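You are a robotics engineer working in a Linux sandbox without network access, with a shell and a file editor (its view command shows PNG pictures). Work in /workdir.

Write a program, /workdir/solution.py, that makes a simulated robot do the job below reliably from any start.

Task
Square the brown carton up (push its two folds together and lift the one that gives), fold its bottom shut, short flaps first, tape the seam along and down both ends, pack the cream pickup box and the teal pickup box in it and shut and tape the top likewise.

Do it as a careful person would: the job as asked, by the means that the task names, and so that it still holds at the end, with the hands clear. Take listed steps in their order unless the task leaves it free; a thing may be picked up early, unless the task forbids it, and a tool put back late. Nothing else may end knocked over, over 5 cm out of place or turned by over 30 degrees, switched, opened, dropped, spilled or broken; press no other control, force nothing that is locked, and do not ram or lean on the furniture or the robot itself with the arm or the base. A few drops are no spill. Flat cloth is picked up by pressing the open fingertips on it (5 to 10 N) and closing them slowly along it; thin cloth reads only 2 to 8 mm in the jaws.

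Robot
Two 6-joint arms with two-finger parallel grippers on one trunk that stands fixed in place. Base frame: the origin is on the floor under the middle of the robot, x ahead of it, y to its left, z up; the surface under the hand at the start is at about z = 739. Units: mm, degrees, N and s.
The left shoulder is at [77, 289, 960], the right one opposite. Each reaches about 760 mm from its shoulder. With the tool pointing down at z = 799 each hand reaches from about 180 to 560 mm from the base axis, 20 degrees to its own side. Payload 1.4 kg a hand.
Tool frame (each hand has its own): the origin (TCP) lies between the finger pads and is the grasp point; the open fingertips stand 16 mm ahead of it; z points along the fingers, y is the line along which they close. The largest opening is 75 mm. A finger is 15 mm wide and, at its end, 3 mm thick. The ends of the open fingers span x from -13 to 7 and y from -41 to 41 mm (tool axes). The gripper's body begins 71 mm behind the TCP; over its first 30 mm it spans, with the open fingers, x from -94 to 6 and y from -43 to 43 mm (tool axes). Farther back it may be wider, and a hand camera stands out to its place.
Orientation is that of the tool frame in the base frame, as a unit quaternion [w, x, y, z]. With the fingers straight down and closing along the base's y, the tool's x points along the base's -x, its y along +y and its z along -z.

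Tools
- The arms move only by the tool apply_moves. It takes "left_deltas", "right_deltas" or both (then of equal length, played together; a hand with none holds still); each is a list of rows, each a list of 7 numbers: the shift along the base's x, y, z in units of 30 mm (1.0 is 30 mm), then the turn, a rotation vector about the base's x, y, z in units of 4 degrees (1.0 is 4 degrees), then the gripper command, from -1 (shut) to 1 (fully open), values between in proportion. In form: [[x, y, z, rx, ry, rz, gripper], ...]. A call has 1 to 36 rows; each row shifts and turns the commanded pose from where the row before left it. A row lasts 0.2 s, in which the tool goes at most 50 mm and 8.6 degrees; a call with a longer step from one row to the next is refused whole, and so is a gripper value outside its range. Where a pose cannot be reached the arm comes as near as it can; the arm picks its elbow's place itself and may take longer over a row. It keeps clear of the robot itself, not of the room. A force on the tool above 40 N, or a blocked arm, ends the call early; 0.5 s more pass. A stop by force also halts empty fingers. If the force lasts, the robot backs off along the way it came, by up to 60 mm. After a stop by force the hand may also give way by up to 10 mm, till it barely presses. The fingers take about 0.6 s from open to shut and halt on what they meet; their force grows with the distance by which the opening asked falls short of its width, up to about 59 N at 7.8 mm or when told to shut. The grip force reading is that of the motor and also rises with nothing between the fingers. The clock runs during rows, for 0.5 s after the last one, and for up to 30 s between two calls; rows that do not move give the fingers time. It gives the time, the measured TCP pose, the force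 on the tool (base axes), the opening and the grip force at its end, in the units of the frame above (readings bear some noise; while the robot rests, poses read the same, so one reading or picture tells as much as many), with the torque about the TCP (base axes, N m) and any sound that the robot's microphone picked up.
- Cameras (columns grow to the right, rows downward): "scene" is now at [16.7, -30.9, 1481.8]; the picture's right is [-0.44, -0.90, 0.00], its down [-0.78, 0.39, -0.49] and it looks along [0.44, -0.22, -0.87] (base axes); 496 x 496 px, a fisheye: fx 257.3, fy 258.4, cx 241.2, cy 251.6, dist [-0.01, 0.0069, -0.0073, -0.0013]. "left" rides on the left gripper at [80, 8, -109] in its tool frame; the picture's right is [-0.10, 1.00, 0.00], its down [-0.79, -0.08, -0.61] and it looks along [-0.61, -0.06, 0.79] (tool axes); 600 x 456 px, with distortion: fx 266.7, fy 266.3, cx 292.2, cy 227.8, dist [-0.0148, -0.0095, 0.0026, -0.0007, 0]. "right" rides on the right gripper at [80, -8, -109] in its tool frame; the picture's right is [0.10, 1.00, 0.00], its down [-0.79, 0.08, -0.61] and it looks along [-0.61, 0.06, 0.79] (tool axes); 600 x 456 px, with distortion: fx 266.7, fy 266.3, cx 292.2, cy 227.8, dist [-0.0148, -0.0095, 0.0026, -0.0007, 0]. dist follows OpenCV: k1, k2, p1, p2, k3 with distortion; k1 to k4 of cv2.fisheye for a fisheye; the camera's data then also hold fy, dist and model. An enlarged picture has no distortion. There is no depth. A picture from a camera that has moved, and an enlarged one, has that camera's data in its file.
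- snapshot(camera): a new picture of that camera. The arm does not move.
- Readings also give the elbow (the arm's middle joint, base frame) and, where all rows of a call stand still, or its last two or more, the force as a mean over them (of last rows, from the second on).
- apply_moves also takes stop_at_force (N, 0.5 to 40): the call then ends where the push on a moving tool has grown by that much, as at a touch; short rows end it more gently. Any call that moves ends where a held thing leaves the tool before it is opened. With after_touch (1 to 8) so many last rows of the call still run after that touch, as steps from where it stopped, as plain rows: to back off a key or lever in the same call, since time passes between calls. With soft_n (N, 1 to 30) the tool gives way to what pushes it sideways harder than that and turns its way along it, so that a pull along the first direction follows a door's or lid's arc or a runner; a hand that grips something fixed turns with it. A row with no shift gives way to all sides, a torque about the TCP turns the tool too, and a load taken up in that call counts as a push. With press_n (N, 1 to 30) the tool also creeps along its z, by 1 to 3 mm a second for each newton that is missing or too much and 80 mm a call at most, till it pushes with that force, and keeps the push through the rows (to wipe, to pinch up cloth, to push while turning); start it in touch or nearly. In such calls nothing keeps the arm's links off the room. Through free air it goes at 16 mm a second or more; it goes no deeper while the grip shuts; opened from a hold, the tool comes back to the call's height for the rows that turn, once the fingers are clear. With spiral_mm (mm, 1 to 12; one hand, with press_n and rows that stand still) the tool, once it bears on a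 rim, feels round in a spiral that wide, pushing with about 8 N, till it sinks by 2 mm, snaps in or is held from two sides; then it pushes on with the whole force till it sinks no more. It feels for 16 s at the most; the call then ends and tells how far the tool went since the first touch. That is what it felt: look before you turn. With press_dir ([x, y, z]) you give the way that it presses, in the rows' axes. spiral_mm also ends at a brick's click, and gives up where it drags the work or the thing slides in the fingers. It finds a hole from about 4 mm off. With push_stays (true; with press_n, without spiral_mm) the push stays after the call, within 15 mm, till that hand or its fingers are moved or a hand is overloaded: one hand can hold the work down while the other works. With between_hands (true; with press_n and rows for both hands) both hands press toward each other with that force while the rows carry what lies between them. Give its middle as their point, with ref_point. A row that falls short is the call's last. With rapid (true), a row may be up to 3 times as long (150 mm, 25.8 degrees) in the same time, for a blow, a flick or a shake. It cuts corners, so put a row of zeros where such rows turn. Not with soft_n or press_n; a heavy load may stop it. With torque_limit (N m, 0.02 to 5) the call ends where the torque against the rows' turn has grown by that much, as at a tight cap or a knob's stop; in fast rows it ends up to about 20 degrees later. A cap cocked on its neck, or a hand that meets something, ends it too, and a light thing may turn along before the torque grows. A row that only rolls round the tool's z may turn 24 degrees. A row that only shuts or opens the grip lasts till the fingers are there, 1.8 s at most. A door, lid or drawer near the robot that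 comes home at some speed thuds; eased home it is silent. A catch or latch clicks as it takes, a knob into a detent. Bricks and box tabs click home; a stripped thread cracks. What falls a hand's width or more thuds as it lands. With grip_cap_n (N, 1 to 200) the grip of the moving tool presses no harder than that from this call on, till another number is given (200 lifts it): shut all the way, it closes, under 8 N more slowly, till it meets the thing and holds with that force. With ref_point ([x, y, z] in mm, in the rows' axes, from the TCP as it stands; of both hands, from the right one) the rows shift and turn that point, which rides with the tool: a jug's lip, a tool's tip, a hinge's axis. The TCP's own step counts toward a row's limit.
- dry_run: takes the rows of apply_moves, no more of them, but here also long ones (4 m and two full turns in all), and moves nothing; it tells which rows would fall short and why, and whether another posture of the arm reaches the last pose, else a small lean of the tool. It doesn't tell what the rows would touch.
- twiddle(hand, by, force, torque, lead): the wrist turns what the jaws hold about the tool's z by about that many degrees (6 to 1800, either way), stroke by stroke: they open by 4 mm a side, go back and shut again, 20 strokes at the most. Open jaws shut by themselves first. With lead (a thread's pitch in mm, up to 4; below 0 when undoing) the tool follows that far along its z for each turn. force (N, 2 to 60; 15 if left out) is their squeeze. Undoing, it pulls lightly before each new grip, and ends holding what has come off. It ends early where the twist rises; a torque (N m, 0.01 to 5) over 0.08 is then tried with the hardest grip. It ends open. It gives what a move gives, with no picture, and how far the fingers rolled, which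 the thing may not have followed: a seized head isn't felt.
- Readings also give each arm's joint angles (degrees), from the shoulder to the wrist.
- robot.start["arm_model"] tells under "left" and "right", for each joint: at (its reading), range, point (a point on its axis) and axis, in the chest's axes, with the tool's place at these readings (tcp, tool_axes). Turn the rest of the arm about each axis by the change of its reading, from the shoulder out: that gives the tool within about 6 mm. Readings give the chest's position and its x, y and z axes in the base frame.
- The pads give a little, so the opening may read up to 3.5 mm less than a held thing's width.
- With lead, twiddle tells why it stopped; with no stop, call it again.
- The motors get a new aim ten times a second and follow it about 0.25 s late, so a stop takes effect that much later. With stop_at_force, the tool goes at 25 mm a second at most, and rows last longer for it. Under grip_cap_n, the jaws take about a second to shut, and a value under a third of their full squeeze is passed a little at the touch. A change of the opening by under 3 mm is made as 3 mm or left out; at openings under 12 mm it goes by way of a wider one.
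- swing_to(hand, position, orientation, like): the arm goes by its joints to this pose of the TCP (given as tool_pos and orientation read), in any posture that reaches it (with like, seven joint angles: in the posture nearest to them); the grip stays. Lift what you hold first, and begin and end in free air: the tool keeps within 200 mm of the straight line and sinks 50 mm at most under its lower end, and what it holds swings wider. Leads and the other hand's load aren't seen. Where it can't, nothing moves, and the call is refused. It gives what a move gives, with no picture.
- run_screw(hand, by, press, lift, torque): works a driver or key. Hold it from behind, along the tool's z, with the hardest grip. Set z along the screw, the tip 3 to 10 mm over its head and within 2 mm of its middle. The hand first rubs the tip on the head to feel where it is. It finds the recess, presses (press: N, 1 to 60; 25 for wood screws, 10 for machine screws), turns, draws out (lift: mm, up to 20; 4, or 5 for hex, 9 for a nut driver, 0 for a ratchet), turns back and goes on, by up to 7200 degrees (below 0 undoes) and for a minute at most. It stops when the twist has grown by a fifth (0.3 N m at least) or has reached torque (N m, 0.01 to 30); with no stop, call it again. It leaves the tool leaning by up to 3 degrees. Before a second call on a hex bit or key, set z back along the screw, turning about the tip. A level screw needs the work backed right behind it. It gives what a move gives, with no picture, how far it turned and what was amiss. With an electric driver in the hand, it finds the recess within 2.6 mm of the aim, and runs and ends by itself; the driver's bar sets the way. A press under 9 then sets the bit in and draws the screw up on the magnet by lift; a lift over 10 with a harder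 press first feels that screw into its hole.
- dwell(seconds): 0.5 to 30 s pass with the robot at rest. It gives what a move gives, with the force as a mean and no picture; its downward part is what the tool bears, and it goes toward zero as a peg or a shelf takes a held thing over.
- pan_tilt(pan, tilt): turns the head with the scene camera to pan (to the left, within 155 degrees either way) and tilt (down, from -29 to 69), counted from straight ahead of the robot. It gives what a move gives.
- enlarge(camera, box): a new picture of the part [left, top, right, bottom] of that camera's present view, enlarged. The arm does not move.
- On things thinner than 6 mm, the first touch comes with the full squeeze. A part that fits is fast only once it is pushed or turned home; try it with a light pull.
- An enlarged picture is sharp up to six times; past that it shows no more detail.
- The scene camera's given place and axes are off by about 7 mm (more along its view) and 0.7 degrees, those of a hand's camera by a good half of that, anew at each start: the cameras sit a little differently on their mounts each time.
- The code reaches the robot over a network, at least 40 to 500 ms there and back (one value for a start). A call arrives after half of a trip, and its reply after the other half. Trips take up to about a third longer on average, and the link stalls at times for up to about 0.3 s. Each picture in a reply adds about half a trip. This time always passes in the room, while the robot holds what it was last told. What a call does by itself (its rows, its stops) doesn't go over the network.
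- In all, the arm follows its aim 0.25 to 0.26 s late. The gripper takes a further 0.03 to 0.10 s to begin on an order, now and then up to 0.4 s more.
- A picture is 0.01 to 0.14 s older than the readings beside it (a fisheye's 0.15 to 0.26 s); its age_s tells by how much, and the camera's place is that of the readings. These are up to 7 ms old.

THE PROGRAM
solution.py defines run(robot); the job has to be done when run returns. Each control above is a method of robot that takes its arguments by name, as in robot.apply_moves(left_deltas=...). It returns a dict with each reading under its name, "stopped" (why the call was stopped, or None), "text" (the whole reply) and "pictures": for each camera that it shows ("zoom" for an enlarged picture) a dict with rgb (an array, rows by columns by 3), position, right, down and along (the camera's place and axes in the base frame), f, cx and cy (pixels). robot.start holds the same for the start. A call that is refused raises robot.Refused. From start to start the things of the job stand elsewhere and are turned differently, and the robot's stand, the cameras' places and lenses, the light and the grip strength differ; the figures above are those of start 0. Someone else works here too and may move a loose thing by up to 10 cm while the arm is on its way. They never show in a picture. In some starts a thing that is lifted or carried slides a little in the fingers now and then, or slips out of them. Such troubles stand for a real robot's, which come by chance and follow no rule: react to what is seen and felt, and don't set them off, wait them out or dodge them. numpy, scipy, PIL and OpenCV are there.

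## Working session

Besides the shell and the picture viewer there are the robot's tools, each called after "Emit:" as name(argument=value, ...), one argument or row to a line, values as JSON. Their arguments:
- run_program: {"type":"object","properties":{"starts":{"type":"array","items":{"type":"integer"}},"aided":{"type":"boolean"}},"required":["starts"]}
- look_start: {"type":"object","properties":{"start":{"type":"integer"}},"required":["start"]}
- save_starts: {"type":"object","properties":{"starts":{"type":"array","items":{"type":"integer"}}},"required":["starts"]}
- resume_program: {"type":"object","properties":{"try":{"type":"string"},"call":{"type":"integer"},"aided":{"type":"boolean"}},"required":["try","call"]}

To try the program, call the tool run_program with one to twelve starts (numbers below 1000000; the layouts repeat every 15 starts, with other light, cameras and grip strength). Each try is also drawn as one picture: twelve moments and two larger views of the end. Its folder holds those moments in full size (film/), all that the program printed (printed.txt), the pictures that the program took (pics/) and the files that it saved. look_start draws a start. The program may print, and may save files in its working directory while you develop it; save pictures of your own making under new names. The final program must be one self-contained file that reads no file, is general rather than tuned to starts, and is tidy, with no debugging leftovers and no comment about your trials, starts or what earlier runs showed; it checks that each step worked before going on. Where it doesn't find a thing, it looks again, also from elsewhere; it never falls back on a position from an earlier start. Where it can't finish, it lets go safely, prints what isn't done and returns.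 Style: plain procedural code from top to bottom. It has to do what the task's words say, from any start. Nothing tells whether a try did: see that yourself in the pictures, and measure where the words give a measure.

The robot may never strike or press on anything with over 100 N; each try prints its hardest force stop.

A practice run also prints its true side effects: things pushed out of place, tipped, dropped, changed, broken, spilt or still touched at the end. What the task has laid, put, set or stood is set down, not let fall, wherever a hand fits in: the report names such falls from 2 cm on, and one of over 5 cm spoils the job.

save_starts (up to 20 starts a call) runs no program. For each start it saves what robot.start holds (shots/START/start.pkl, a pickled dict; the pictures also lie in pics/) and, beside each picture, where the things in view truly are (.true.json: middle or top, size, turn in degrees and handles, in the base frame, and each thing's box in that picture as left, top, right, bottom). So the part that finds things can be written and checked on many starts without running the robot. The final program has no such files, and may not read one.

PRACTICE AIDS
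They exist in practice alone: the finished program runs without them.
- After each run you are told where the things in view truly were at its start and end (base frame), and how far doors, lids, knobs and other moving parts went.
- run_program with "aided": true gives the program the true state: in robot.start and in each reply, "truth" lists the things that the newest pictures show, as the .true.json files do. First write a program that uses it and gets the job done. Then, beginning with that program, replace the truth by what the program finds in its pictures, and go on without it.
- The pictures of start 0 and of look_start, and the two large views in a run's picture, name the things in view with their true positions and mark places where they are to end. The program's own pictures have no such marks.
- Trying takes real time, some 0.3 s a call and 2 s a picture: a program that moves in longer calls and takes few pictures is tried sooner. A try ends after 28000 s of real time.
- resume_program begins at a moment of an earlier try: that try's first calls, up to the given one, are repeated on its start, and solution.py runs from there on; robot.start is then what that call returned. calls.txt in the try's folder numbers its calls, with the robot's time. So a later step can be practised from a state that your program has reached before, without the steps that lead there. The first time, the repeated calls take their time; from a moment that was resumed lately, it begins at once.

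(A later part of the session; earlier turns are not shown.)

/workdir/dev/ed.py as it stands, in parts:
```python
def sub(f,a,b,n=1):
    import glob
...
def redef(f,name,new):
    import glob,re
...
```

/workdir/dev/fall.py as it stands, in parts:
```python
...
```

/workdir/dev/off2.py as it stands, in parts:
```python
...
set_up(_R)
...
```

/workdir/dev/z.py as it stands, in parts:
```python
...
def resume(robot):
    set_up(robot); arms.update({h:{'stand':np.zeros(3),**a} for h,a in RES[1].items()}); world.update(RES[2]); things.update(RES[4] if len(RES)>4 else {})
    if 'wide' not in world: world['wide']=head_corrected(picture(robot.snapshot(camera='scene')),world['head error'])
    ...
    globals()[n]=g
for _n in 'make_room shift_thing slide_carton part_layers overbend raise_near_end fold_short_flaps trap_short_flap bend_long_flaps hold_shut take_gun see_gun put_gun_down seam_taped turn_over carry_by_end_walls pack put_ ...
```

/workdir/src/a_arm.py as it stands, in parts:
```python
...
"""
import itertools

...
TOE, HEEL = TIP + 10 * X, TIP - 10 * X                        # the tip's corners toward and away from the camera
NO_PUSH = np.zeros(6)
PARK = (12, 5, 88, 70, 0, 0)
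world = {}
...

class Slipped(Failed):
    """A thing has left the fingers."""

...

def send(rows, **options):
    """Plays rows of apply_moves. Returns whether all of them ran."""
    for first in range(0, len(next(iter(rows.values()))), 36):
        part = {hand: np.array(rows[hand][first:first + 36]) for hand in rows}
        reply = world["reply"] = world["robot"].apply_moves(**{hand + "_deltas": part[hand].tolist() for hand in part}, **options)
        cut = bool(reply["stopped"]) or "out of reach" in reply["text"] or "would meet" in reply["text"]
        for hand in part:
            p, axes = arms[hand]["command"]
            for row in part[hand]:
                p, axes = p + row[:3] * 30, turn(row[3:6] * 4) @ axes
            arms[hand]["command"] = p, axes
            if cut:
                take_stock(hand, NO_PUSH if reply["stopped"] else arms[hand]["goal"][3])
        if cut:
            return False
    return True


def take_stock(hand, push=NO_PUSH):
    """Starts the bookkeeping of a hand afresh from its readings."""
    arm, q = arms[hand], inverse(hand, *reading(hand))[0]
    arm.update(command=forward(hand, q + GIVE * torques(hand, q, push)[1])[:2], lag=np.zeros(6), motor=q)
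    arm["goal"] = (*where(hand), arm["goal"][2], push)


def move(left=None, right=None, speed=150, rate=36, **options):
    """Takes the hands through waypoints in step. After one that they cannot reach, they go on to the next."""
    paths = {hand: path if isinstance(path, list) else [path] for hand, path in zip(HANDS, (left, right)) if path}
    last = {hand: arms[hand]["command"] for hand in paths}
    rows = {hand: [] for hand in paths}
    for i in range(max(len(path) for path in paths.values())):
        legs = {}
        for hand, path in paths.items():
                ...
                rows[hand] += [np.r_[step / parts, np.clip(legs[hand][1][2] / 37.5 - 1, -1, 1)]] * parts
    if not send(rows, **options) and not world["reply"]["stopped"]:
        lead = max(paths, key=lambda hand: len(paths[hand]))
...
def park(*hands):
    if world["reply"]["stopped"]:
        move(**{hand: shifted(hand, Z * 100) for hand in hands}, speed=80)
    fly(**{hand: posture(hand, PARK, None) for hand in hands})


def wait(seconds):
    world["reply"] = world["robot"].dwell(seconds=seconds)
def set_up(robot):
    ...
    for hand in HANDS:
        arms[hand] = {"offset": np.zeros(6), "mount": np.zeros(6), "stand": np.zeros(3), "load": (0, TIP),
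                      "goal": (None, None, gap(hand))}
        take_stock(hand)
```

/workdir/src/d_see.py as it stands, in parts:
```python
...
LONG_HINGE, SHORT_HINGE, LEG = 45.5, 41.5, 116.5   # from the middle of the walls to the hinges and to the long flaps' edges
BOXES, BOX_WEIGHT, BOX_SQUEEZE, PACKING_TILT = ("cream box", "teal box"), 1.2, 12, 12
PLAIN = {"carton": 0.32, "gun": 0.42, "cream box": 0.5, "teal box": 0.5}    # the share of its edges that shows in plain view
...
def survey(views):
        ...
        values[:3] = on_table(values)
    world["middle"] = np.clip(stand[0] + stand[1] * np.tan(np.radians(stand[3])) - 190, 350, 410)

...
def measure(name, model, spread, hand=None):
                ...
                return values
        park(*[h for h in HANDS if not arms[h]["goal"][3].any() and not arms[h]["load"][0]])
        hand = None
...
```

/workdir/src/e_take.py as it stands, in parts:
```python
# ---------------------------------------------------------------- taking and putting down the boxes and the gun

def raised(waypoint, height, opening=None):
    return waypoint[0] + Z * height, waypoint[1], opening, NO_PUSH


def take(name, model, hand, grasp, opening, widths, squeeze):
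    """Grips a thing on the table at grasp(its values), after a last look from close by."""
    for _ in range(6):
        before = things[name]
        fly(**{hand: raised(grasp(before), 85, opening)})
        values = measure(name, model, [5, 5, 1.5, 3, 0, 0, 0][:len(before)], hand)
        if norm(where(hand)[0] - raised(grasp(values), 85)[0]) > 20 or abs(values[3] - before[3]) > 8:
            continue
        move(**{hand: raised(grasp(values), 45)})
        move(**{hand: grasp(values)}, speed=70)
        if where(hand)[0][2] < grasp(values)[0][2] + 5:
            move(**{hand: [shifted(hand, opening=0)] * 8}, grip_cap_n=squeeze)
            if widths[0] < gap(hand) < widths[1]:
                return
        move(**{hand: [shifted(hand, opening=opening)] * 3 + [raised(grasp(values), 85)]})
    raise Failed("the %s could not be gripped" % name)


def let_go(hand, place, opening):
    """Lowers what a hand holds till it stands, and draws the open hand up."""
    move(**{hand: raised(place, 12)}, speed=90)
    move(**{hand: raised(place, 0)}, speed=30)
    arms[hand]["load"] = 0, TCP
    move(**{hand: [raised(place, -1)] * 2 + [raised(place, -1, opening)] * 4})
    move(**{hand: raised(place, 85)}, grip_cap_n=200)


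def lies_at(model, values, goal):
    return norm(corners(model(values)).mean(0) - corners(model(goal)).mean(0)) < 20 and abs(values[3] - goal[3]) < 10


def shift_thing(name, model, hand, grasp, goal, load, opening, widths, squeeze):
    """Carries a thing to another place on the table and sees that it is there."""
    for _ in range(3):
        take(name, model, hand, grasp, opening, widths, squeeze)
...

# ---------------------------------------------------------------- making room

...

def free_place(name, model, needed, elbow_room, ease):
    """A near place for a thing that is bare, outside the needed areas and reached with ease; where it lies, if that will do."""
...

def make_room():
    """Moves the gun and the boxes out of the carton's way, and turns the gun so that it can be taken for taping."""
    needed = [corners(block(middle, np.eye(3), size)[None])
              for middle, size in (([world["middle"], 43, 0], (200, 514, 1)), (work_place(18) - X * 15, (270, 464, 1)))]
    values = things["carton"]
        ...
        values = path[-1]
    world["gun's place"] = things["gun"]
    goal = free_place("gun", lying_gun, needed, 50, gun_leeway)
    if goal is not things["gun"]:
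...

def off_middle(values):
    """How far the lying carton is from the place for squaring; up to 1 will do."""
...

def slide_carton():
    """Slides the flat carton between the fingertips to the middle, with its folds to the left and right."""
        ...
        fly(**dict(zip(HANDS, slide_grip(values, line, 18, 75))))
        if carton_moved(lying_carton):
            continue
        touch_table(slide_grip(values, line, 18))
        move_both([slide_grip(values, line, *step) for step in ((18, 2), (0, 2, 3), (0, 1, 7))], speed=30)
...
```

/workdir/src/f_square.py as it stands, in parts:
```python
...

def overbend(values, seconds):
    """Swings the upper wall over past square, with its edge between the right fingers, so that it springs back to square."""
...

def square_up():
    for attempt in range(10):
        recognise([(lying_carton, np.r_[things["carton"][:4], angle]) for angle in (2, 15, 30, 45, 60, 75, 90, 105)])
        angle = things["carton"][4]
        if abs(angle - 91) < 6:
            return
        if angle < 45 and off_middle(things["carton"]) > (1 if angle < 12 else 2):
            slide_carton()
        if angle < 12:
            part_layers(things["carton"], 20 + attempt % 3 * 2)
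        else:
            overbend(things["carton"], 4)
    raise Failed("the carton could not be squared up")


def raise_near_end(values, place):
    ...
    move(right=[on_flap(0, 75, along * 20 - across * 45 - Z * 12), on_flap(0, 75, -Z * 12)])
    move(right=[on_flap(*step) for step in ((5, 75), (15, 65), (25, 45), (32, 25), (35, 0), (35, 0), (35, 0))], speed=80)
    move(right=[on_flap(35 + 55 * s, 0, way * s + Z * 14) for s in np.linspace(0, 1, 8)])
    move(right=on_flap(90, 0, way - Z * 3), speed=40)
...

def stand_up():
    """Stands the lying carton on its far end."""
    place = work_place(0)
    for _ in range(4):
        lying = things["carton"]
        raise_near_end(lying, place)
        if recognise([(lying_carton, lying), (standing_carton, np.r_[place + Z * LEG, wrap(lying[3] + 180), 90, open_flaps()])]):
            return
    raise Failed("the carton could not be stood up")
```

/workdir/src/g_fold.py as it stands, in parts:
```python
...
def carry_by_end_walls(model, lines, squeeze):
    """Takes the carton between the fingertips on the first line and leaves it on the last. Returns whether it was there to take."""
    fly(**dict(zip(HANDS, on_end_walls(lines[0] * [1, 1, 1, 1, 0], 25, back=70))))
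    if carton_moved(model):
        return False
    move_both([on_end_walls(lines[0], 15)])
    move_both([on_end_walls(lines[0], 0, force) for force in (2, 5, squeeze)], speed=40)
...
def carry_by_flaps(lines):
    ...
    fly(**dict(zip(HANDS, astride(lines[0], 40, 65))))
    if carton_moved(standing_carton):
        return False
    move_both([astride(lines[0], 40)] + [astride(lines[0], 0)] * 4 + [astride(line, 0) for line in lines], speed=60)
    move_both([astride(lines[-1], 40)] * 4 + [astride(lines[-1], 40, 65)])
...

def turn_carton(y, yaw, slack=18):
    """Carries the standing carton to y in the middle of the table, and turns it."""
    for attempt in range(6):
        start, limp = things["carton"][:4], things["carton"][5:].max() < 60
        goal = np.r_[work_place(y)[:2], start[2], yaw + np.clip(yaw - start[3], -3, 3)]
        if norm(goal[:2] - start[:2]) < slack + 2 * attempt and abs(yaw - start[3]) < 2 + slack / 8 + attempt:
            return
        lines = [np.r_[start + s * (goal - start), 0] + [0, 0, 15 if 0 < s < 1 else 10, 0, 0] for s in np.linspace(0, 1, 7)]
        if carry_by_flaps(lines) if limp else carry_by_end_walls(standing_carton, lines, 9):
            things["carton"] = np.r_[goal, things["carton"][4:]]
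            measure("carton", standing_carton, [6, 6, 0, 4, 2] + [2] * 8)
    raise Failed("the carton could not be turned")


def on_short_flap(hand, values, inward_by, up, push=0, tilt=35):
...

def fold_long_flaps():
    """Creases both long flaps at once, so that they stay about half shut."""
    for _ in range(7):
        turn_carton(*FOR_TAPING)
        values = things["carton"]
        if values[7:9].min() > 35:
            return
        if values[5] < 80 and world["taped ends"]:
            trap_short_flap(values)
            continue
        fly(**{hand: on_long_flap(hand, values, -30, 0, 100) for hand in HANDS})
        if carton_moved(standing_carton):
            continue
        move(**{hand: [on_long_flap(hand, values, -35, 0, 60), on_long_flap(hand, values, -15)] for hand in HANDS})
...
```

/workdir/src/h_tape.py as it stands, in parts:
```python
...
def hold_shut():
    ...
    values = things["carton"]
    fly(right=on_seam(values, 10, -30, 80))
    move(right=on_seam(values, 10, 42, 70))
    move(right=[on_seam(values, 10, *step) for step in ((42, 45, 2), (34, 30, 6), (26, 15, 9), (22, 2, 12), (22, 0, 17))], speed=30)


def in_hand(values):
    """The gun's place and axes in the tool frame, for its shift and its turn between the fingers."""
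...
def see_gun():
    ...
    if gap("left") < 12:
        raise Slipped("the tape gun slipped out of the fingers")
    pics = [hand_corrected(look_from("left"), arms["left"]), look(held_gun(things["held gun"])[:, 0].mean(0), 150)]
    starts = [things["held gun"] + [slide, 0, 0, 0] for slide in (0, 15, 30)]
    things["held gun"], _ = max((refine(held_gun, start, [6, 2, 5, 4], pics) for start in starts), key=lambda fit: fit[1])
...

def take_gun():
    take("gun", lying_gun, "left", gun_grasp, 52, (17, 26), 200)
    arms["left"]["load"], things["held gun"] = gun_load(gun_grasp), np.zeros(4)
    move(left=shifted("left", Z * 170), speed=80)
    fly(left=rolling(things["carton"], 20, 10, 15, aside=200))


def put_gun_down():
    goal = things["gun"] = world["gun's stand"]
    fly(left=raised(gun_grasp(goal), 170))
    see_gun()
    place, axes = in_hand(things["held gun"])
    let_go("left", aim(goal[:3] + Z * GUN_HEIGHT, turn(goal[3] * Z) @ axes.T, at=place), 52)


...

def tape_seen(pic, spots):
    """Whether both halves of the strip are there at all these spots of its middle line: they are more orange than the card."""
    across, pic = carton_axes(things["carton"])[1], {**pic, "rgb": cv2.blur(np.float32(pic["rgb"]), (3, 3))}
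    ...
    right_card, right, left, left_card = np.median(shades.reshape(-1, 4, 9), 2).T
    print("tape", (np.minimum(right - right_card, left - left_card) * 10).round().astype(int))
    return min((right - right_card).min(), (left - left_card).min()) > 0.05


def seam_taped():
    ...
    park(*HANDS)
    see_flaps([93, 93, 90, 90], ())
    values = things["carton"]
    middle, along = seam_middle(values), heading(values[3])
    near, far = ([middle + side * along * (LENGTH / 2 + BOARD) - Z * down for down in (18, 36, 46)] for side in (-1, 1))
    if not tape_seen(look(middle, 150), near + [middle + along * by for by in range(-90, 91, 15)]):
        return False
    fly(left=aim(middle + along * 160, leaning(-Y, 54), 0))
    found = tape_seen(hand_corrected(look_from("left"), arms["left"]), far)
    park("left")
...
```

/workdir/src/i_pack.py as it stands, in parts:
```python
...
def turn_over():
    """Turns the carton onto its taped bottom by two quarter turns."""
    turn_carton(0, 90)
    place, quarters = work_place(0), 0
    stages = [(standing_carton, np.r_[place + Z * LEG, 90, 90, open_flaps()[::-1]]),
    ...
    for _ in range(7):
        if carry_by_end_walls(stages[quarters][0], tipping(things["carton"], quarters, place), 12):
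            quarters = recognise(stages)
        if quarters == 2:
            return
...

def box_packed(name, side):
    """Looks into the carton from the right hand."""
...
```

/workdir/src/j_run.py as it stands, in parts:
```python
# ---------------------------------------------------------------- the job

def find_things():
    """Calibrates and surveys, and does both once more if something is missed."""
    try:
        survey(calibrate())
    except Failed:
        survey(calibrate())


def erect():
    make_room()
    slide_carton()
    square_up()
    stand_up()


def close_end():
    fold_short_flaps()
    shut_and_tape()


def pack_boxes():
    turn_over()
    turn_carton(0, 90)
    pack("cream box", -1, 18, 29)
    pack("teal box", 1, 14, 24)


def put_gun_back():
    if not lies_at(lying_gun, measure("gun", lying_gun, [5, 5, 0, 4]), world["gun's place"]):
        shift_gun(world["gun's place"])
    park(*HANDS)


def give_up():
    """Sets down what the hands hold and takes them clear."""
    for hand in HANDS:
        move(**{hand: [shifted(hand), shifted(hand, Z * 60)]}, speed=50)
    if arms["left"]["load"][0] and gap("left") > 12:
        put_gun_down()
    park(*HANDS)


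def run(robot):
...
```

View /workdir/m.png

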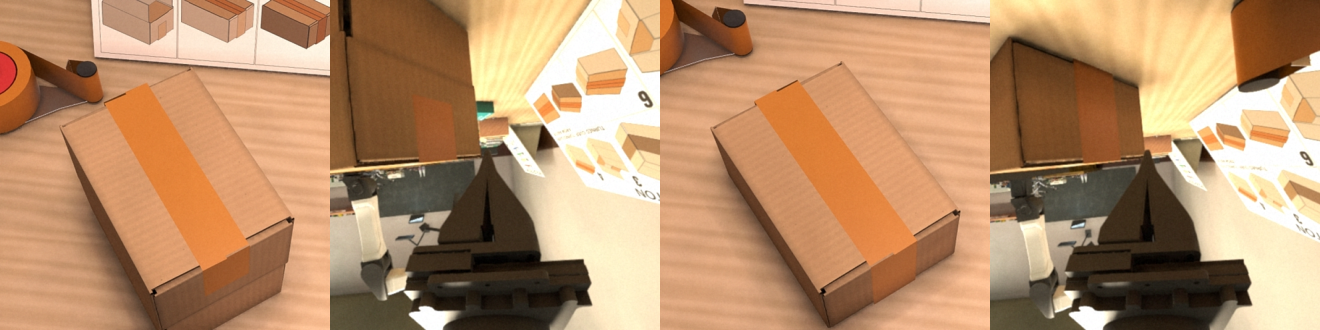

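```bash
cd /workdir/runs; for f in 0[67]*/lines.txt; do awk -v f=${f%/*} '/^>/{s=$3} /stopped|short|meet/{ if ($0 !~ /^>/ && $0 !~ /^Stopped/) print f, s, substr($0,5,110)}' $f; done | tail -32 | cut -c1-150
```

```text
071_start0 see_gun  t522 left hand : row 1 (row 1: the arm would meet the other arm; short by 23.0 mm and 4.0 degrees)
071_start0 see_gun  t523 left hand : row 1 (row 1: the arm would meet the other arm; short by 17.0 mm and 3.0 degrees)
071_start0 see_gun  t524 left hand : row 1 (row 1: the arm would meet the other arm; short by 8.0 mm and 1.0 degrees)
071_start0 put_gun_down  t568 left hand : row 26 (row 26: joint 6 at its end (1 is at the shoulder); short by 10.0 mm and 4.0 degrees)
071_start0 pack  t791 right hand : row 4 (row 4: the arm would meet the robot's body; short by 10.0 mm and 0.0 degrees)
071_start0 pack  t798 right hand : row 4 (row 4: the arm would meet the robot's body; short by 8.0 mm and 0.0 degrees)
071_start0 pack  t805 right hand : row 4 (row 4: the arm would meet the robot's body; short by 11.0 mm and 0.0 degrees)
071_start0 pack  t812 right hand : row 4 (row 4: the arm would meet the robot's body; short by 11.0 mm and 0.0 degrees)
071_start0 pack  t819 right hand : row 4 (row 4: the arm would meet the robot's body; short by 10.0 mm and 0.0 degrees)
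071_start0 pack  t826 right hand : row 4 (row 4: the arm would meet the robot's body; short by 11.0 mm and 0.0 degrees)
071_start1 slide_carton  t121 stopped in row 11 (right hand): the force on the tool passed its limit at 47 N (the readings are from af
071_start1 see_gun  t434 stopped in row 4 (left hand): the arm was blocked; the commanded pose is now the measured one
071_start1 take_gun  t470 stopped in row 2 (left hand): the arm was blocked; the commanded pose is now the measured one
071_start1 take_gun  t471 stopped in row 4 (left hand): the arm was blocked; the commanded pose is now the measured one
071_start1 take_gun  t478 stopped in row 5 (left hand): the arm was blocked (forearm on something outside); the commanded pose is 
071_start1 take_gun  t485 stopped in row 5 (left hand): the arm was blocked (forearm on something outside); the commanded pose is 
071_start1 give_up  t491 stopped in row 6 (left hand): the arm was blocked; the commanded pose is now the measured one
071_start1 give_up  t496 right hand : row 5 (row 5: joint 4 at its end (1 is at the shoulder); short by 24.0 mm and 4.0 degrees)
071_start2 see_gun  t385 left hand : row 2 (row 2: the arm would meet the other arm; short by 3.0 mm and 0.0 degrees)
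071_start2 see_gun  t385 left hand : row 1 (row 1: the arm would meet the other arm; short by 24.0 mm and 3.0 degrees)
071_start2 see_gun  t386 left hand : row 1 (row 1: the arm would meet the other arm; short by 16.0 mm and 2.0 degrees)
071_start2 see_gun  t387 left hand : row 1 (row 1: the arm would meet the other arm; short by 9.0 mm and 1.0 degrees)
071_start2 see_gun  t520 left hand : row 1 (row 1: the arm would meet the other arm; short by 7.0 mm and 0.0 degrees)
071_start2 see_gun  t520 left hand : row 1 (row 1: the arm would meet the other arm; short by 12.0 mm and 2.0 degrees)
071_start2 see_gun  t521 left hand : row 1 (row 1: the arm would meet the other arm; short by 9.0 mm and 1.0 degrees)
071_start2 carry_by_end_walls  t592 right hand : row 1 (row 1: joint 6 at its end (1 is at the shoulder); short by 20.0 mm and 2.0 degrees)
071_start2 take_gun  t763 left hand : row 11 (row 11: the arm would meet the other arm; short by 13.0 mm and 1.0 degrees)
071_start2 see_gun  t766 left hand : row 1 (row 1: the arm would meet the other arm; short by 17.0 mm and 1.0 degrees)
071_start2 put_gun_down  t809 left hand : row 25 (row 25: joint 6 at its end (1 is at the shoulder); short by 9.0 mm and 4.0 degrees)
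073_start1 slide_carton  t150 stopped in row 3 (left hand): the arm was blocked (hand on something outside); the commanded pose is now
073_start2 take_gun  t382 stopped in row 7 (left hand): the held thing left the tool; the commanded pose is now the measured one
073_start2 give_up  t398 right hand : row 5 (row 5: joint 4 at its end (1 is at the shoulder); short by 11.0 mm and 2.0 degrees)
```

```bash
cd /workdir/dev; cp -r ../src ../src_073; python3 - <<'E'
from ed import *
# ---- a
sub('a','''class Slipped(Failed):
    """A thing has left the fingers."""''','''class Disturbed(Failed):
    """A step was broken off: an arm was stopped, or a thing has slipped or been moved."""''')
sub('a','NO_PUSH = np.zeros(6)','NO_PUSH, NO_LOAD = np.zeros(6), (0, TCP)')
redef('a','send','''def send(rows, **options):
    """Plays rows of apply_moves. Returns whether all of them ran."""
    for first in range(0, len(next(iter(rows.values()))), 36):
        part = {hand: np.array(rows[hand][first:first + 36]) for hand in rows}
        reply = world["reply"] = world["robot"].apply_moves(**{hand + "_deltas": part[hand].tolist() for hand in part}, **options)
        if reply["stopped"]:
            after_stop(reply["stopped"], all(hand in rows and arms[hand]["goal"][3].any() for hand in HANDS))
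            return False
        if "out of reach" in reply["text"] or "would meet" in reply["text"]:
            for hand in rows:
                take_stock(hand, arms[hand]["goal"][3])
            return False
        for hand in rows:
            for row in part[hand]:
                p, axes = arms[hand]["command"]
                arms[hand]["command"] = p + row[:3] * 30, turn(row[3:6] * 4) @ axes
    return True


def after_stop(why, squeezing):
    """Notes where a lost thing fell. Only hands that seem blocked by the thing between them may go on."""
    for hand, arm in arms.items():
        take_stock(hand)
        if arm["holds"] and "left the tool" in why and hand + " hand" in why:
            (name, grasp), (p, axes) = arm["holds"], where(hand)
            swing, values = axes @ grasp[1].T, things[name]
            things[name] = np.r_[on_table(p + swing @ (values[:3] - grasp[0])), azimuth(swing @ heading(values[3])), values[4:]]
            arm.update(holds=None, load=NO_LOAD)
            take_stock(hand)
    if not (squeezing and "blocked (hand on" in why):
        raise Disturbed("an arm " + why)
''')
sub('a','if not send(rows, **options) and not world["reply"]["stopped"]:','if not send(rows, **options):')
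sub('a','''    if world["reply"]["stopped"]:
        move(**{hand: shifted(hand, Z * 100) for hand in hands}, speed=80)
    fly(**{hand: posture(hand, PARK, None) for hand in hands})''','''    if hands:
        fly(**{hand: posture(hand, PARK, None) for hand in hands})''')
sub('a','''"load": (0, TIP),
                      "goal"''','''"load": NO_LOAD, "holds": None,
                      "goal"''')
# ---- d
sub('d','BOXES, BOX_WEIGHT, BOX_SQUEEZE, PACKING_TILT = ("cream box", "teal box"), 1.2, 12, 12','BOXES, BOX_WEIGHT, PACKING_TILT = ("cream box", "teal box"), 1.2, 12')
sub('d','not arms[h]["load"][0]])','not arms[h]["holds"]])')
redef('d','carton_moved','''def check_carton(model):
    """Looks whether the hands still stand as they should to the carton that they are about to touch."""
    before, hands = things["carton"], where("right")[0]
    now = measure("carton", model, ([3, 3, 0, 1, 1] + [1] * 8)[:len(before)])
    if norm(now[:4] - before[:4]) + norm(where("right")[0] - hands) > 8:
        raise Disturbed("the carton has moved")
''')
# ---- e
s=open('/workdir/src/e_take.py').read()
i=s.index('# ---------------------------------------------------------------- making room')
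open('/workdir/src/e_take.py','w').write('''# ---------------------------------------------------------------- taking and putting down the boxes and the gun

# A thing's model, the hand for it, the jaws' opening round it, the least and most that they read on it, and their squeeze.
HANDLING = {"gun": (lying_gun, "left", 52, 17, 26, 200), **dict.fromkeys(BOXES, (pickup_box, "right", 75, 44, 58, 12))}


def raised(waypoint, height, opening=None):
    return waypoint[0] + Z * height, waypoint[1], opening, NO_PUSH


def box_grasp(values, tilt=PACKING_TILT):
    """Across the box, with the camera toward the end that suits the right arm."""
    radial = azimuth(from_shoulder("right", values))
    return aim(values[:3] + Z * (values[6] - 3), leaning(heading(radial + wrap(values[3] - radial, 180)), tilt), at=TCP)


def gun_grasp(values, tilt=-15):
    """On the handle, leaning away from the roll. With a tilt below 0, as for taping, the camera is toward the roll."""
    along = heading(values[3])
    spot = values[:3] + along * (48 if tilt < 0 else min(35, 7 + tilt)) + Z * (GUN_HEIGHT - 8)
    return aim(spot, leaning(np.sign(tilt) * along, tilt), at=TCP)


def grasp_on(name, values, *tilt):
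    return (gun_grasp if name == "gun" else box_grasp)(values, *tilt)


def ease(name, values, *tilt):
    """How easily a thing that lies so can be taken; below 0 it cannot."""
    return leeway(HANDLING[name][1], [raised(grasp_on(name, values, *tilt), height) for height in (0, 100)])


def see_thing(name, hand=None):
    return measure(name, HANDLING[name][0], [5, 5, 1.5 if hand else 0, 3, 0, 0, 0][:len(things[name])], hand)


def take(name, *tilt):
    """Grips a thing on the table, after a last look from close by."""
    _, hand, opening, least, most, squeeze = HANDLING[name]
    for _ in range(6):
        before = things[name]
        if ease(name, before, *tilt) < -8:
            raise Disturbed("the %s is out of reach" % name)
        fly(**{hand: raised(grasp_on(name, before, *tilt), 85, opening)})
        values = see_thing(name, hand)
        grasp = grasp_on(name, values, *tilt)
        if norm(where(hand)[0] - raised(grasp, 85)[0]) > 20 or norm(turn_of(where(hand)[1] @ grasp[1].T)) > 12:
            continue
        move(**{hand: raised(grasp, 45)})
        move(**{hand: grasp}, speed=70)
        if where(hand)[0][2] < grasp[0][2] + 5:
            move(**{hand: [shifted(hand, opening=0)] * 8}, grip_cap_n=squeeze)
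            if least < gap(hand) < most:
                mass_at = values[:3] + turn(values[3] * Z) @ GUN_MASS_AT + Z * GUN_HEIGHT - grasp[0]
                arms[hand].update(holds=(name, grasp), load=(GUN_WEIGHT, mass_at @ grasp[1]) if name == "gun" else (BOX_WEIGHT, TCP))
                return
        move(**{hand: [shifted(hand, opening=opening)] * 3 + [raised(grasp, 85)]})
    raise Failed("the %s could not be gripped" % name)


def let_go(hand, place):
    """Lowers what a hand holds till it stands, and draws the open hand up."""
    opening = HANDLING[arms[hand]["holds"][0]][2]
    move(**{hand: raised(place, 12)}, speed=90)
    move(**{hand: raised(place, 0)}, speed=30)
    arms[hand].update(holds=None, load=NO_LOAD)
    move(**{hand: [raised(place, -1)] * 2 + [raised(place, -1, opening)] * 4})
    move(**{hand: raised(place, 85)}, grip_cap_n=200)


def back_out():
    """Takes the hands off the carton, sets down what they hold where it was taken, and parks them."""
    for hand in [hand for hand in HANDS if norm(where(hand)[0] - posture(hand, PARK)[0]) > 40]:
        opening = 30 if 1 < gap(hand) < 12 else None
        back = -40 * where(hand)[1][:, 2]
        move(**{hand: [shifted(hand, opening=opening)] * 3 + [shifted(hand, back + Z * up) for up in (10, 100)]}, speed=70)
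    park(*[hand for hand in HANDS if not arms[hand]["holds"]])
    for hand in [hand for hand in HANDS if arms[hand]["holds"]]:
        fly(**{hand: raised(arms[hand]["holds"][1], 170)})
        let_go(hand, arms[hand]["holds"][1])
        park(hand)


def attempt(step, *arguments):
    """Returns whether a step ran undisturbed. If it did not, the hands have made way for a new look."""
    try:
        step(*arguments)
        return True
    except Disturbed:
        try:
            back_out()
        except Disturbed:
            back_out()
        return False


def lies_at(name, goal):
    now, due = (corners(HANDLING[name][0](values)).mean(0) for values in (things[name], goal))
    return norm(now - due) < 20 and abs(wrap(things[name][3] - goal[3], 360 if name == "gun" else 180)) < 8


def carry(name, goal):
    tilts = (-15, -5, 28, 40, 15) if name == "gun" else (0, 8, -8, 16, -16, 24, 32, 40)
    tilt = max(tilts, key=lambda option: min(10, ease(name, things[name], option), ease(name, goal, option)))
    hand, height, place = HANDLING[name][1], 15 if name == "gun" else 45, grasp_on(name, goal, tilt)
    take(name, tilt)
    move(**{hand: [shifted(hand, Z * height), raised(place, height)]}, speed=90)
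    let_go(hand, place)
    things[name] = goal
    see_thing(name, hand)
    park(hand)


def shift_thing(name, goal):
    """Carries a thing to another place on the table, unless it is there."""
    for _ in range(6):
        if lies_at(name, goal):
            return
        if not attempt(carry, name, goal):
            see_thing(name)
    raise Failed("the %s could not be put in its place" % name)


'''+s[i:])
redef('e','free_place','''def free_place(name, needed):
    """A near place for a thing that is bare, outside the needed areas and easy to reach; where it lies, if that will do."""
    values = see_thing(name)
    body, middle = corners(HANDLING[name][0](values)), values[:3]
    foot, pic = body * [1, 1, 0] + Z * values[2], from_above(middle, 340)
    taken = np.any([outline(pic, corners(area[None]) * [1, 1, 0] + Z * values[2], 0) for area in needed], 0)
    if ease(name, values) > 5 and (taken & outline(pic, foot, 0)).sum() < 150:
        return values
    covered, elbow_room = ~bare_table(pic, outline(pic, np.r_[body, foot], 12)), outline(pic, middle[None], 52)
    shifts = sheet(np.array([340, 340, 0]), -Y * 340 / 56, -X * 340 / 56, 112, 112)
    options = []
    for twist in range(-100, 101, 5):
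        shape = outline(pic, (foot - middle) @ turn(twist * Z).T + middle, 10)
        overlap = sum(weight * cv2.filter2D(np.float32(mask), -1, np.float32(part))[::5, ::5]
                      for weight, mask, part in ((0.3, taken, shape), (2, covered, shape | elbow_room)))
        costs = norm(shifts) + abs(twist) + overlap
        options += [(cost, *shift, twist) for cost, shift in zip(costs[costs < 1500], shifts[costs < 1500])]
    least, best = np.inf, None
    for cost, *shift, twist in sorted(options):
        if cost > least:
            break
        goal = np.r_[on_table(middle + shift), values[3] + twist, values[4:]]
        cost += np.interp(ease(name, goal), [2, 6, 12], [500, 120, 0], left=np.inf)
        if cost < least:
            least, best = cost, goal
    if best is None:
        raise Failed("there is no room to put the %s aside" % name)
    return best


def make_room(names, also_needed=()):
    """Moves things out of the carton's and the hands' way, to where they can be taken for packing or taping."""
    needed = [block([world["middle"], 43, 0], np.eye(3), (200, 514, 1)), block(work_place(18) - X * 15, np.eye(3), (270, 464, 1))]
    for name in sorted(names, key=lambda name: -abs(things[name][1])):
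        shift_thing(name, free_place(name, [*needed, *also_needed]))


def work_place(y):
    return on_table([min(world["middle"], 375), y])
''')
redef('e','make_room','''def swept_areas(values):
    """What the flat carton and the fingertips pass over on the way to the place for squaring."""
    areas = []
    for _ in range(4):
        path, line = next_slide(values)
        areas += [block(flat_middle(step), turn(step[3] * Z), (360, 253, 1)) for step in path]
        areas += [block(tip[0], np.eye(3), (50, 50, 1)) for step in path[::6] for tip in slide_grip(step, line, 20)]
        values = path[-1]
    return areas
''') if 0 else None
s=open('/workdir/src/e_take.py').read()
i=s.index('def make_room():'); j=s.index('def off_middle')
s=s[:i]+'''def swept_areas(values):
    """What the flat carton and the fingertips pass over on the way to the place for squaring."""
    areas = []
    for _ in range(4):
        path, line = next_slide(values)
        areas += [block(flat_middle(step), turn(step[3] * Z), (360, 253, 1)) for step in path]
        areas += [block(tip[0], np.eye(3), (50, 50, 1)) for step in path[::6] for tip in slide_grip(step, line, 20)]
        values = path[-1]
    return areas


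'''+s[j:]
i=s.index('def slide_carton():')
s=s[:i]+'''def slide(values):
    path, line = next_slide(values)
    fly(**dict(zip(HANDS, slide_grip(values, line, 18, 75))))
    check_carton(lying_carton)
    touch_table(slide_grip(values, line, 18))
    move_both([slide_grip(values, line, *step) for step in ((18, 2), (0, 2, 3), (0, 1, 7))], speed=30)
    move_both([slide_grip(step, line, 0, 1, 7) for step in path[1:]], speed=50)
    move_both([slide_grip(path[-1], line, *step) for step in ((0, 2, 2), (15, 8), (18, 75))], speed=100)
    things["carton"] = path[-1]


def slide_carton():
    """Slides the flat carton between the fingertips to the middle, with its folds to the left and right."""
    way_is_clear = False
    for _ in range(9):
        values = measure("carton", lying_carton, [8, 8, 0, 4, 0])
        if not way_is_clear:
            make_room(HANDLING, swept_areas(values))
        if off_middle(values) < 1:
            return
        way_is_clear = attempt(slide, values)
    raise Failed("the flat carton could not be slid to the middle")


'''
open('/workdir/src/e_take.py','w').write(s)
# ---- f
sub('f','''    if carton_moved(lying_carton):
        return
''','''    check_carton(lying_carton)
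''',3)
redef('f','work_place','')
redef('f','square_up','''def square_up():
    for tries in range(10):
        recognise([(lying_carton, np.r_[things["carton"][:4], angle]) for angle in (2, 15, 30, 45, 60, 75, 90, 105)])
        angle = things["carton"][4]
        if abs(angle - 91) < 6:
            return
        if angle < 45 and off_middle(things["carton"]) > (1.3 if angle < 12 else 2):
            slide_carton()
        if angle < 12:
            attempt(part_layers, things["carton"], 20 + tries % 3 * 2)
        else:
            attempt(overbend, things["carton"])
    raise Failed("the carton could not be squared up")
''')
sub('f','def overbend(values, seconds):','def overbend(values):'); sub('f','wait(seconds)','wait(4)')
redef('f','stand_up','''def stand_up():
    """Squares the lying carton up and stands it on its far end."""
    place = work_place(0)
    for _ in range(5):
        square_up()
        lying = things["carton"]
        attempt(raise_near_end, lying, place)
        if recognise([(lying_carton, lying), (standing_carton, np.r_[place + Z * LEG, wrap(lying[3] + 180), 90, open_flaps()])]):
            return
    raise Failed("the carton could not be stood up")
''')
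sub('f','(35, 0), (35, 0), (35, 0))], speed=80)','(35, 0), (35, 0), (35, 0))],\n         speed=80, grip_cap_n=200)')
# ---- g
sub('g','''    """Takes the carton between the fingertips on the first line and leaves it on the last. Returns whether it was there to take."""''','''    """Takes the carton between the fingertips on the first line and leaves it on the last."""''')
sub('g','''    if carton_moved(model):
        return False
''','''    check_carton(model)
''')
sub('g','''    if carton_moved(standing_carton):
        return False
''','''    check_carton(standing_carton)
''')
sub('g','''    park(*HANDS)
    return True
''','''    park(*HANDS)
''',2)
redef('g','turn_carton','''def turn_carton(y, yaw, slack=18):
    """Carries the standing carton to y in the middle of the table, and turns it."""
    carried = 0
    for _ in range(8):
        start, limp = things["carton"][:4], things["carton"][5:].max() < 60
        goal = np.r_[work_place(y)[:2], start[2], yaw + (yaw - start[3]) / 20]
        if norm(goal[:2] - start[:2]) < slack + 2 * carried and abs(yaw - start[3]) < 2 + slack / 8 + carried:
            return
        lines = [np.r_[start + s * (goal - start), 0] + [0, 0, 15 if 0 < s < 1 else 10, 0, 0] for s in np.linspace(0, 1, 7)]
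        if attempt(carry_by_flaps, lines) if limp else attempt(carry_by_end_walls, standing_carton, lines, 9):
            things["carton"], carried = np.r_[goal, things["carton"][4:]], carried + 1
        measure("carton", standing_carton, [6, 6, 0, 4, 2] + [2] * 8)
    raise Failed("the carton could not be turned")
''')
redef('g','fold_short_flaps','''def bend_short_flaps(values, seconds):
    """Bends both short flaps far down, so that they spring back to about level. Packed boxes stop the left one early."""
    arc = [(8, 55, 4), (38, 50, 4), (55, 30, 4), (61, 0, 4), (53, -28, 4, 37), (41, -45, 4, 29), (25, -52, 4, 18), (9, -55, 4, 9)]
    arcs = {"left": arc[:5] + arc[4:5] * 3 if world["taped ends"] else arc, "right": arc}
    fly(**{hand: on_short_flap(hand, values, -30, 110) for hand in HANDS})
    check_carton(standing_carton)
    move(**{hand: on_short_flap(hand, values, -30, 55) for hand in HANDS})
    move(**{hand: [on_short_flap(hand, values, *step) for step in arcs[hand]] for hand in HANDS}, speed=60)
    wait(seconds)
    move(**{hand: [on_short_flap(hand, values, *step[:2], 0, *step[3:]) for step in arcs[hand][:1:-1] + [(30, 70), (-30, 120)]]
            for hand in HANDS}, speed=60)
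    park(*HANDS)


def fold_short_flaps():
    due = np.array([62 if world["taped ends"] else 100, 100])
    for tries in range(5):
        turn_carton(0, 90, 40)
        if attempt(bend_short_flaps, things["carton"], 0.5 + tries):
            if (see_flaps([*due, *things["carton"][7:9]], (5, 6))[:2] > 0.65 * due).all():
                things["carton"][5:7] = np.maximum(things["carton"][5:7], 2 * due - 100)
                return
        else:
            see_flaps(things["carton"][5:9], (5, 6))
    raise Failed("the short flaps would not stay folded")
''')
sub('g','''    if carton_moved(standing_carton):
        return
''','''    check_carton(standing_carton)
''')
sub('g','''    park(*HANDS)
    see_flaps([87, 93, values[7], 40], (5, 8))
''','''    park(*HANDS)


def crease_long_flaps(values):
    fly(**{hand: on_long_flap(hand, values, -30, 0, 100) for hand in HANDS})
    check_carton(standing_carton)
    move(**{hand: [on_long_flap(hand, values, -35, 0, 60), on_long_flap(hand, values, -15)] for hand in HANDS})
    bend_long_flaps(HANDS, values, 84)
    wait(12)
    leave_long_flaps(HANDS, values)
    park(*HANDS)
''')
redef('g','fold_long_flaps','''def fold_long_flaps():
    """Creases both long flaps, so that they stay about half shut."""
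    for _ in range(8):
        turn_carton(*FOR_TAPING)
        values = things["carton"]
        if values[7:9].min() > 35:
            return
        if values[5] < 80 and world["taped ends"]:
            see_flaps([87, 93, values[7], 40] if attempt(trap_short_flap, values) else values[5:9], (5, 8))
        else:
            see_flaps([92, 92, 46, 46] if attempt(crease_long_flaps, values) else values[5:9], (7, 8))
    raise Failed("the long flaps would not stay folded")
''')
# ---- h
sub('h','''    fly(right=on_seam(values, 10, -30, 80))
''','''    fly(right=on_seam(values, 10, -30, 80))
    check_carton(standing_carton)
''')
sub('h','''(22, 0, 17))], speed=30)
''','''(22, 0, 17))], speed=30)
    if see_flaps([93, 93, 88, 85], ())[2:].min() < 72:
        raise Disturbed("the long flaps did not go down")
''')
sub('h','''        raise Slipped("the tape gun slipped out of the fingers")''','''        after_stop("(left hand) found that the gun has left the tool", False)''')
redef('h','take_gun','''def take_gun():
    take("gun")
    things["held gun"] = np.zeros(4)
    move(left=shifted("left", Z * 170), speed=80)
    fly(left=rolling(things["carton"], 20, 10, 15, aside=200))
''')
redef('h','put_gun_down','''def put_gun_down():
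    goal = things["gun"]
    fly(left=raised(gun_grasp(goal), 170))
    see_gun()
    place, axes = in_hand(things["held gun"])
    let_go("left", aim(goal[:3] + Z * GUN_HEIGHT, turn(goal[3] * Z) @ axes.T, at=place))
''')
sub('h','''    print("tape", (np.minimum(right - right_card, left - left_card) * 10).round().astype(int))
    return min((right - right_card).min(), (left - left_card).min()) > 0.05
''','''    return np.minimum(right - right_card, left - left_card)
''')
sub('h','''def tape_seen(pic, spots):
    """Whether both halves of the strip are there at all these spots of its middle line: they are more orange than the card."""''','''def tape_tint(pic, spots):
    """How much more orange than the card both halves of the strip are, at spots of its middle line."""''')
sub('h','''    see_flaps([93, 93, 90, 90], ())
    values = things["carton"]
    middle''','''    see_flaps([93, 93, 90, 90], ())
    values = things["carton"]
    middle''')
sub('h','if not tape_seen(look(middle, 150), near + [middle + along * by for by in range(-90, 91, 15)]):','if tape_tint(look(middle, 150), near + [middle + along * by for by in range(-90, 91, 15)]).min() < 0.05:')
sub('h','found = tape_seen(hand_corrected(look_from("left"), arms["left"]), far)','found = tape_tint(hand_corrected(look_from("left"), arms["left"]), far).min() > 0.05')
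sub('h','''    park(*HANDS)
    see_flaps([93, 93, 90, 90], ())
''','''    see_flaps([93, 93, 90, 90], ())
''')
redef('h','shut_and_tape','''def tape_seam():
    hold_shut()
    take_gun()
    lay_tape()
    park("right")
    put_gun_down()


def shut_and_tape():
    """Folds the long flaps down over the short ones and tapes them."""
    for _ in range(6):
        make_room(["gun"])
        fold_long_flaps()
        attempt(tape_seam)
        values = things["carton"]
        sprung = recognise([(standing_carton, np.r_[values[:5], 93, 93, angle, angle, values[9:]]) for angle in (90, 70, 55, 42)])
        if not sprung and seam_taped():
            world["taped ends"] += 1
            return
    raise Failed("the seam could not be taped")
''')
# ---- i
sub('i','''    turn_carton(0, 90)
    place, quarters''','''    make_room(HANDLING)
    turn_carton(0, 90)
    place, quarters''')
sub('i','''        if carry_by_end_walls(stages[quarters][0], tipping(things["carton"], quarters, place), 12):
            quarters = recognise(stages)
''','''        attempt(carry_by_end_walls, stages[quarters][0], tipping(things["carton"], quarters, place), 12)
        quarters = recognise(stages)
''')
s=open('/workdir/src/i_pack.py').read()
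i=s.index('def box_packed(')
open('/workdir/src/i_pack.py','w').write(s[:i]+'''def put_in(name, side, roll, aside):
    """Sets a box down on the carton's bottom."""
    take(name)
    box = things[name]
    move(right=shifted("right", Z * 110), speed=120)
    fly(right=aim(on_table(things["carton"]) + [0, -230, 220], leaning(heading(45), PACKING_TILT), at=TCP))
    check_carton(standing_carton)
    values = things["carton"]
    move(right=packing(values, box, side, 0, 8, 175), speed=120)
    way_in = [packing(values, box, side, roll * s, aside * t, up) for s, t, up in ((0, 0.3, 150), (0.6, 0.5, 85), (1, 0.9, 30), (1, 1, 0))]
    move(right=way_in, speed=50)
    arms["right"].update(holds=None, load=NO_LOAD)
    things[name] = np.r_[on_table(way_in[-1][0]), values[3], box[4:]]
    move(right=[shifted("right")] * 2 + [shifted("right", opening=box[5] + 7)] * 4)
    move(right=way_in[::-1], speed=60, grip_cap_n=200)


def in_carton(name):
    return (abs(np.array(carton_axes(things["carton"])) @ (things[name][:3] - things["carton"][:3])) < [LENGTH / 2, WIDTH / 2]).all()


def seen_inside(name, side):
    """Looks into the carton from the right hand."""
    values, box = things["carton"], things[name]
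    move(right=packing(values, box, side, 0, 8, 175))
    pic = hand_corrected(look_from("right"), arms["right"])
    pic["arms"] += list(standing_carton(values))
    park("right")
    return refine(pickup_box, np.r_[on_table(box) + Z * 2 * BOARD, box[3:]], [12, 12, 1, 8, 0, 0, 0], [pic])[1] > 0.25


def pack(name, side, roll, aside):
    for _ in range(6):
        turn_carton(0, 90)
        make_room([name])
        attempt(put_in, name, side, roll, aside)
        if in_carton(name) and seen_inside(name, side):
            return
        see_thing(name)
        if in_carton(name):
            return
    raise Failed("the %s could not be packed" % name)


''')
open('/workdir/src/j_run.py','w').write('''# ---------------------------------------------------------------- the job

def find_things():
    """Calibrates and surveys, and does both once more if something is missed."""
    try:
        survey(calibrate())
    except Failed:
        survey(calibrate())


def erect():
    slide_carton()
    stand_up()


def close_end():
    fold_short_flaps()
    shut_and_tape()


def pack_boxes():
    turn_over()
    pack("cream box", -1, 18, 29)
    pack("teal box", 1, 14, 24)


def put_gun_back():
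    see_thing("gun")
    shift_thing("gun", world["gun's place"])


def run(robot):
    set_up(robot)
    steps = [("finding the things", find_things), ("squaring the carton", erect), ("shutting and taping its bottom", close_end),
             ("packing the boxes", pack_boxes), ("shutting and taping its top", close_end), ("putting the tape gun back", put_gun_back)]
    for i, (_, step) in enumerate(steps):
        try:
            step()
        except (Failed, robot.Refused) as trouble:
            print("Stopped, because %s. Not done: %s." % (trouble, "; ".join(what for what, _ in steps[i:])))
            with contextlib.suppress(Failed, robot.Refused):
                attempt(back_out)
            return
    print("The carton is packed, and its bottom and top are shut and taped.")
''')
sub('a','import itertools','import contextlib\nimport itertools')
sub('d','''    world["middle"] = np.clip''','''    world["gun's place"] = things["gun"]
    world["middle"] = np.clip''')
z=open('z.py').read()
z=z.replace("'make_room shift_thing slide_carton part_layers overbend raise_near_end fold_short_flaps trap_short_flap bend_long_flaps hold_shut take_gun see_gun put_gun_down seam_taped turn_over carry_by_end_walls pack put_gun_back give_up'","'carry slide part_layers overbend raise_near_end bend_short_flaps trap_short_flap crease_long_flaps hold_shut take_gun see_gun put_gun_down seam_taped turn_over carry_by_end_walls carry_by_flaps put_in put_gun_back'")
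z+='''_tt=tape_tint
def tape_tint(*a):
    r=_tt(*a); print('tape',(r*100).astype(int)); return r
_bo=back_out
def back_out():
    print('!!! back_out t%.0f'%world['reply']['time'],str(sys.exc_info()[1])[:60]); _bo()
_si=seen_inside
def seen_inside(*a):
    r=_si(*a)
    if not r: print('!!! not seen inside')
    return r
'''
open('z.py','w').write(z)
E
cat ../src/[a-y]_*.py > /tmp/s.py; python3 -m pyflakes /tmp/s.py 2>&1 | head; grep -n "carton_moved\|Slipped\|gun_load\|leeway\|shift_gun\|gun's stand" /tmp/s.py; sed -n '/^def turn_over/,/^def packing/p' /tmp/s.py | head -20
```

```text
python3.13: No module named pyflakes
199:def leeway(hand, waypoints):
885:    return leeway(HANDLING[name][1], [raised(grasp_on(name, values, *tilt), height) for height in (0, 100)])
def turn_over():
    """Turns the carton onto its taped bottom by two quarter turns."""
    make_room(HANDLING)
    turn_carton(0, 90)
    place, quarters = work_place(0), 0
    stages = [(standing_carton, np.r_[place + Z * LEG, 90, 90, open_flaps()[::-1]]),
              (lying_carton, np.r_[place, -90, 90]),
              (standing_carton, np.r_[place + Z * (LONG_HINGE + BOARD / 2), 90, 90, open_flaps()])]
    for _ in range(7):
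        attempt(carry_by_end_walls, stages[quarters][0], tipping(things["carton"], quarters, place), 12)
        quarters = recognise(stages)
        if quarters == 2:
            return
    raise Failed("the carton could not be turned over")


def packing(values, box, side, roll, aside, up=0):
```

```bash
cd /workdir/dev; cat > lint.py <<'E'
import ast,glob,builtins,symtable
s=''.join(open(f).read() for f in sorted(glob.glob('/workdir/src/[a-y]_*.py')))
t=symtable.symtable(s,'s','exec'); G={x.get_name() for x in t.get_symbols() if x.is_assigned() or x.is_imported()}; used=set()
def walk(t):
    for x in t.get_symbols():
        if x.is_referenced() and x.is_global():
            used.add(x.get_name())
            if x.get_name() not in G and not hasattr(builtins,x.get_name()): print('undefined',x.get_name(),'in',t.get_name())
    for c in t.get_children(): walk(c)
walk(t); print('unused',G-used-{'run'})
for f in ast.parse(s).body:
    if isinstance(f,ast.FunctionDef):
        st={n.id for n in ast.walk(f) if isinstance(n,ast.Name) and isinstance(n.ctx,ast.Store)}|{a.arg for n in ast.walk(f) if isinstance(n,ast.arguments) for a in n.args}
        ld={n.id for n in ast.walk(f) if isinstance(n,ast.Name) and isinstance(n.ctx,ast.Load)}
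        if st-ld-{'_'}: print('unused local',f.name,st-ld-{'_'})
        if st&G: print('shadows',f.name,st&G)
print(len(s.split('\n')),'lines; longest',max(map(len,s.split('\n'))))
E
python3 - <<'E'
from ed import *
sub('e','for up in (10, 100)]','for up in (10, 130)]')
E
python3 lint.py; cat > q11.py <<'E'
exec(open('/workdir/dev/off2.py').read())
for r in sys.argv[1:]:
    P=pics_of(r); L=pickle.load(open('/workdir/runs/%s/log2.pkl'%r,'rb')); world.update(L[-1][2]); things.update(L[-1][4])
    for i in [i for i,p in enumerate(P) if p['by']=='seam_taped']:
        values=P[i-1]['fit'][1]; look=lambda at,rad:P[i-1]; pic=from_above(on_table(values)+Z*70,260); o=[]
        for a in (90,70,55,42):
            v=np.r_[values[:5],93,93,a,a,values[9:]]; f=search(standing_carton,v,160,v[3]+np.arange(-36,37,6),[pic]); f,s=refine(standing_carton,f,[6,6,0,3,6]+[6]*8,[pic]); o+=[(f[[0,1,3]]-values[[0,1,3]]).astype(int),f[7:9].astype(int),round(s,2),'|']
        print(r,i,*o)
E
python3 q11.py 073_start1 071_start{0,1,2,3}
```

```text
unused {'pushing'}
shadows see_gun {'slide'}
1691 lines; longest 166
073_start1 50 [0 0 0] [85 90] 0.35 | [0 0 0] [78 55] 0.35 | [0 0 0] [57 52] 0.36 | [0 0 0] [33 53] 0.38 |Traceback (most recent call last):
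  File "/workdir/dev/q11.py", line 5, in <module>
    values=P[i-1]['fit'][1]; look=lambda at,rad:P[i-1]; pic=from_above(on_table(values)+Z*70,260); o=[]
           ~~~~~~^^^^^^^
KeyError: 'fit'
```

```bash
cd /workdir/dev; python3 - <<'E'
from ed import *
redef('h','shut_and_tape','''def shut_and_tape():
    """Folds the long flaps down over the short ones and tapes them."""
    fold_long_flaps()
    for _ in range(6):
        make_room(["gun"])
        turn_carton(*FOR_TAPING)
        attempt(tape_seam)
        went_down = things["carton"][7:9].min() >= 72
        see_flaps(things["carton"][5:9], (7, 8))
        if not went_down:
            fold_long_flaps()
        elif seam_taped():
            things["carton"][7:9] = 90
            world["taped ends"] += 1
            return
    raise Failed("the seam could not be taped")
''')
sub('h','[slide, 0, 0, 0] for slide in','[creep, 0, 0, 0] for creep in')
redef('g','fold_long_flaps','''def fold_long_flaps():
    """Creases both long flaps, so that they stay about half shut."""
    for _ in range(8):
        if things["carton"][7:9].min() > 35:
            return
        turn_carton(*FOR_TAPING)
        values = things["carton"]
        if values[5] < 80 and world["taped ends"]:
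            see_flaps([87, 93, values[7], 40] if attempt(trap_short_flap, values) else values[5:9], (5, 8))
        else:
            see_flaps([92, 92, 46, 46] if attempt(crease_long_flaps, values) else values[5:9], (7, 8))
    raise Failed("the long flaps would not stay folded")
''')
import re
s=open('/workdir/src/a_arm.py').read(); m=re.search(r'^def pushing\(.*?\n\n\n',s,re.S|re.M).group(0)
redef('a','pushing','')
open('z.py','a').write(m); open('vz.py','a').write(m)
z=open('z.py').read().replace("{'stand':np.zeros(3),**a}","{'holds':None,**a}"); open('z.py','w').write(z)
E
python3 lint.py; echo "" > _res.py; ./mk2.sh fall.py
```

```text
unused set()
1686 lines; longest 166
```

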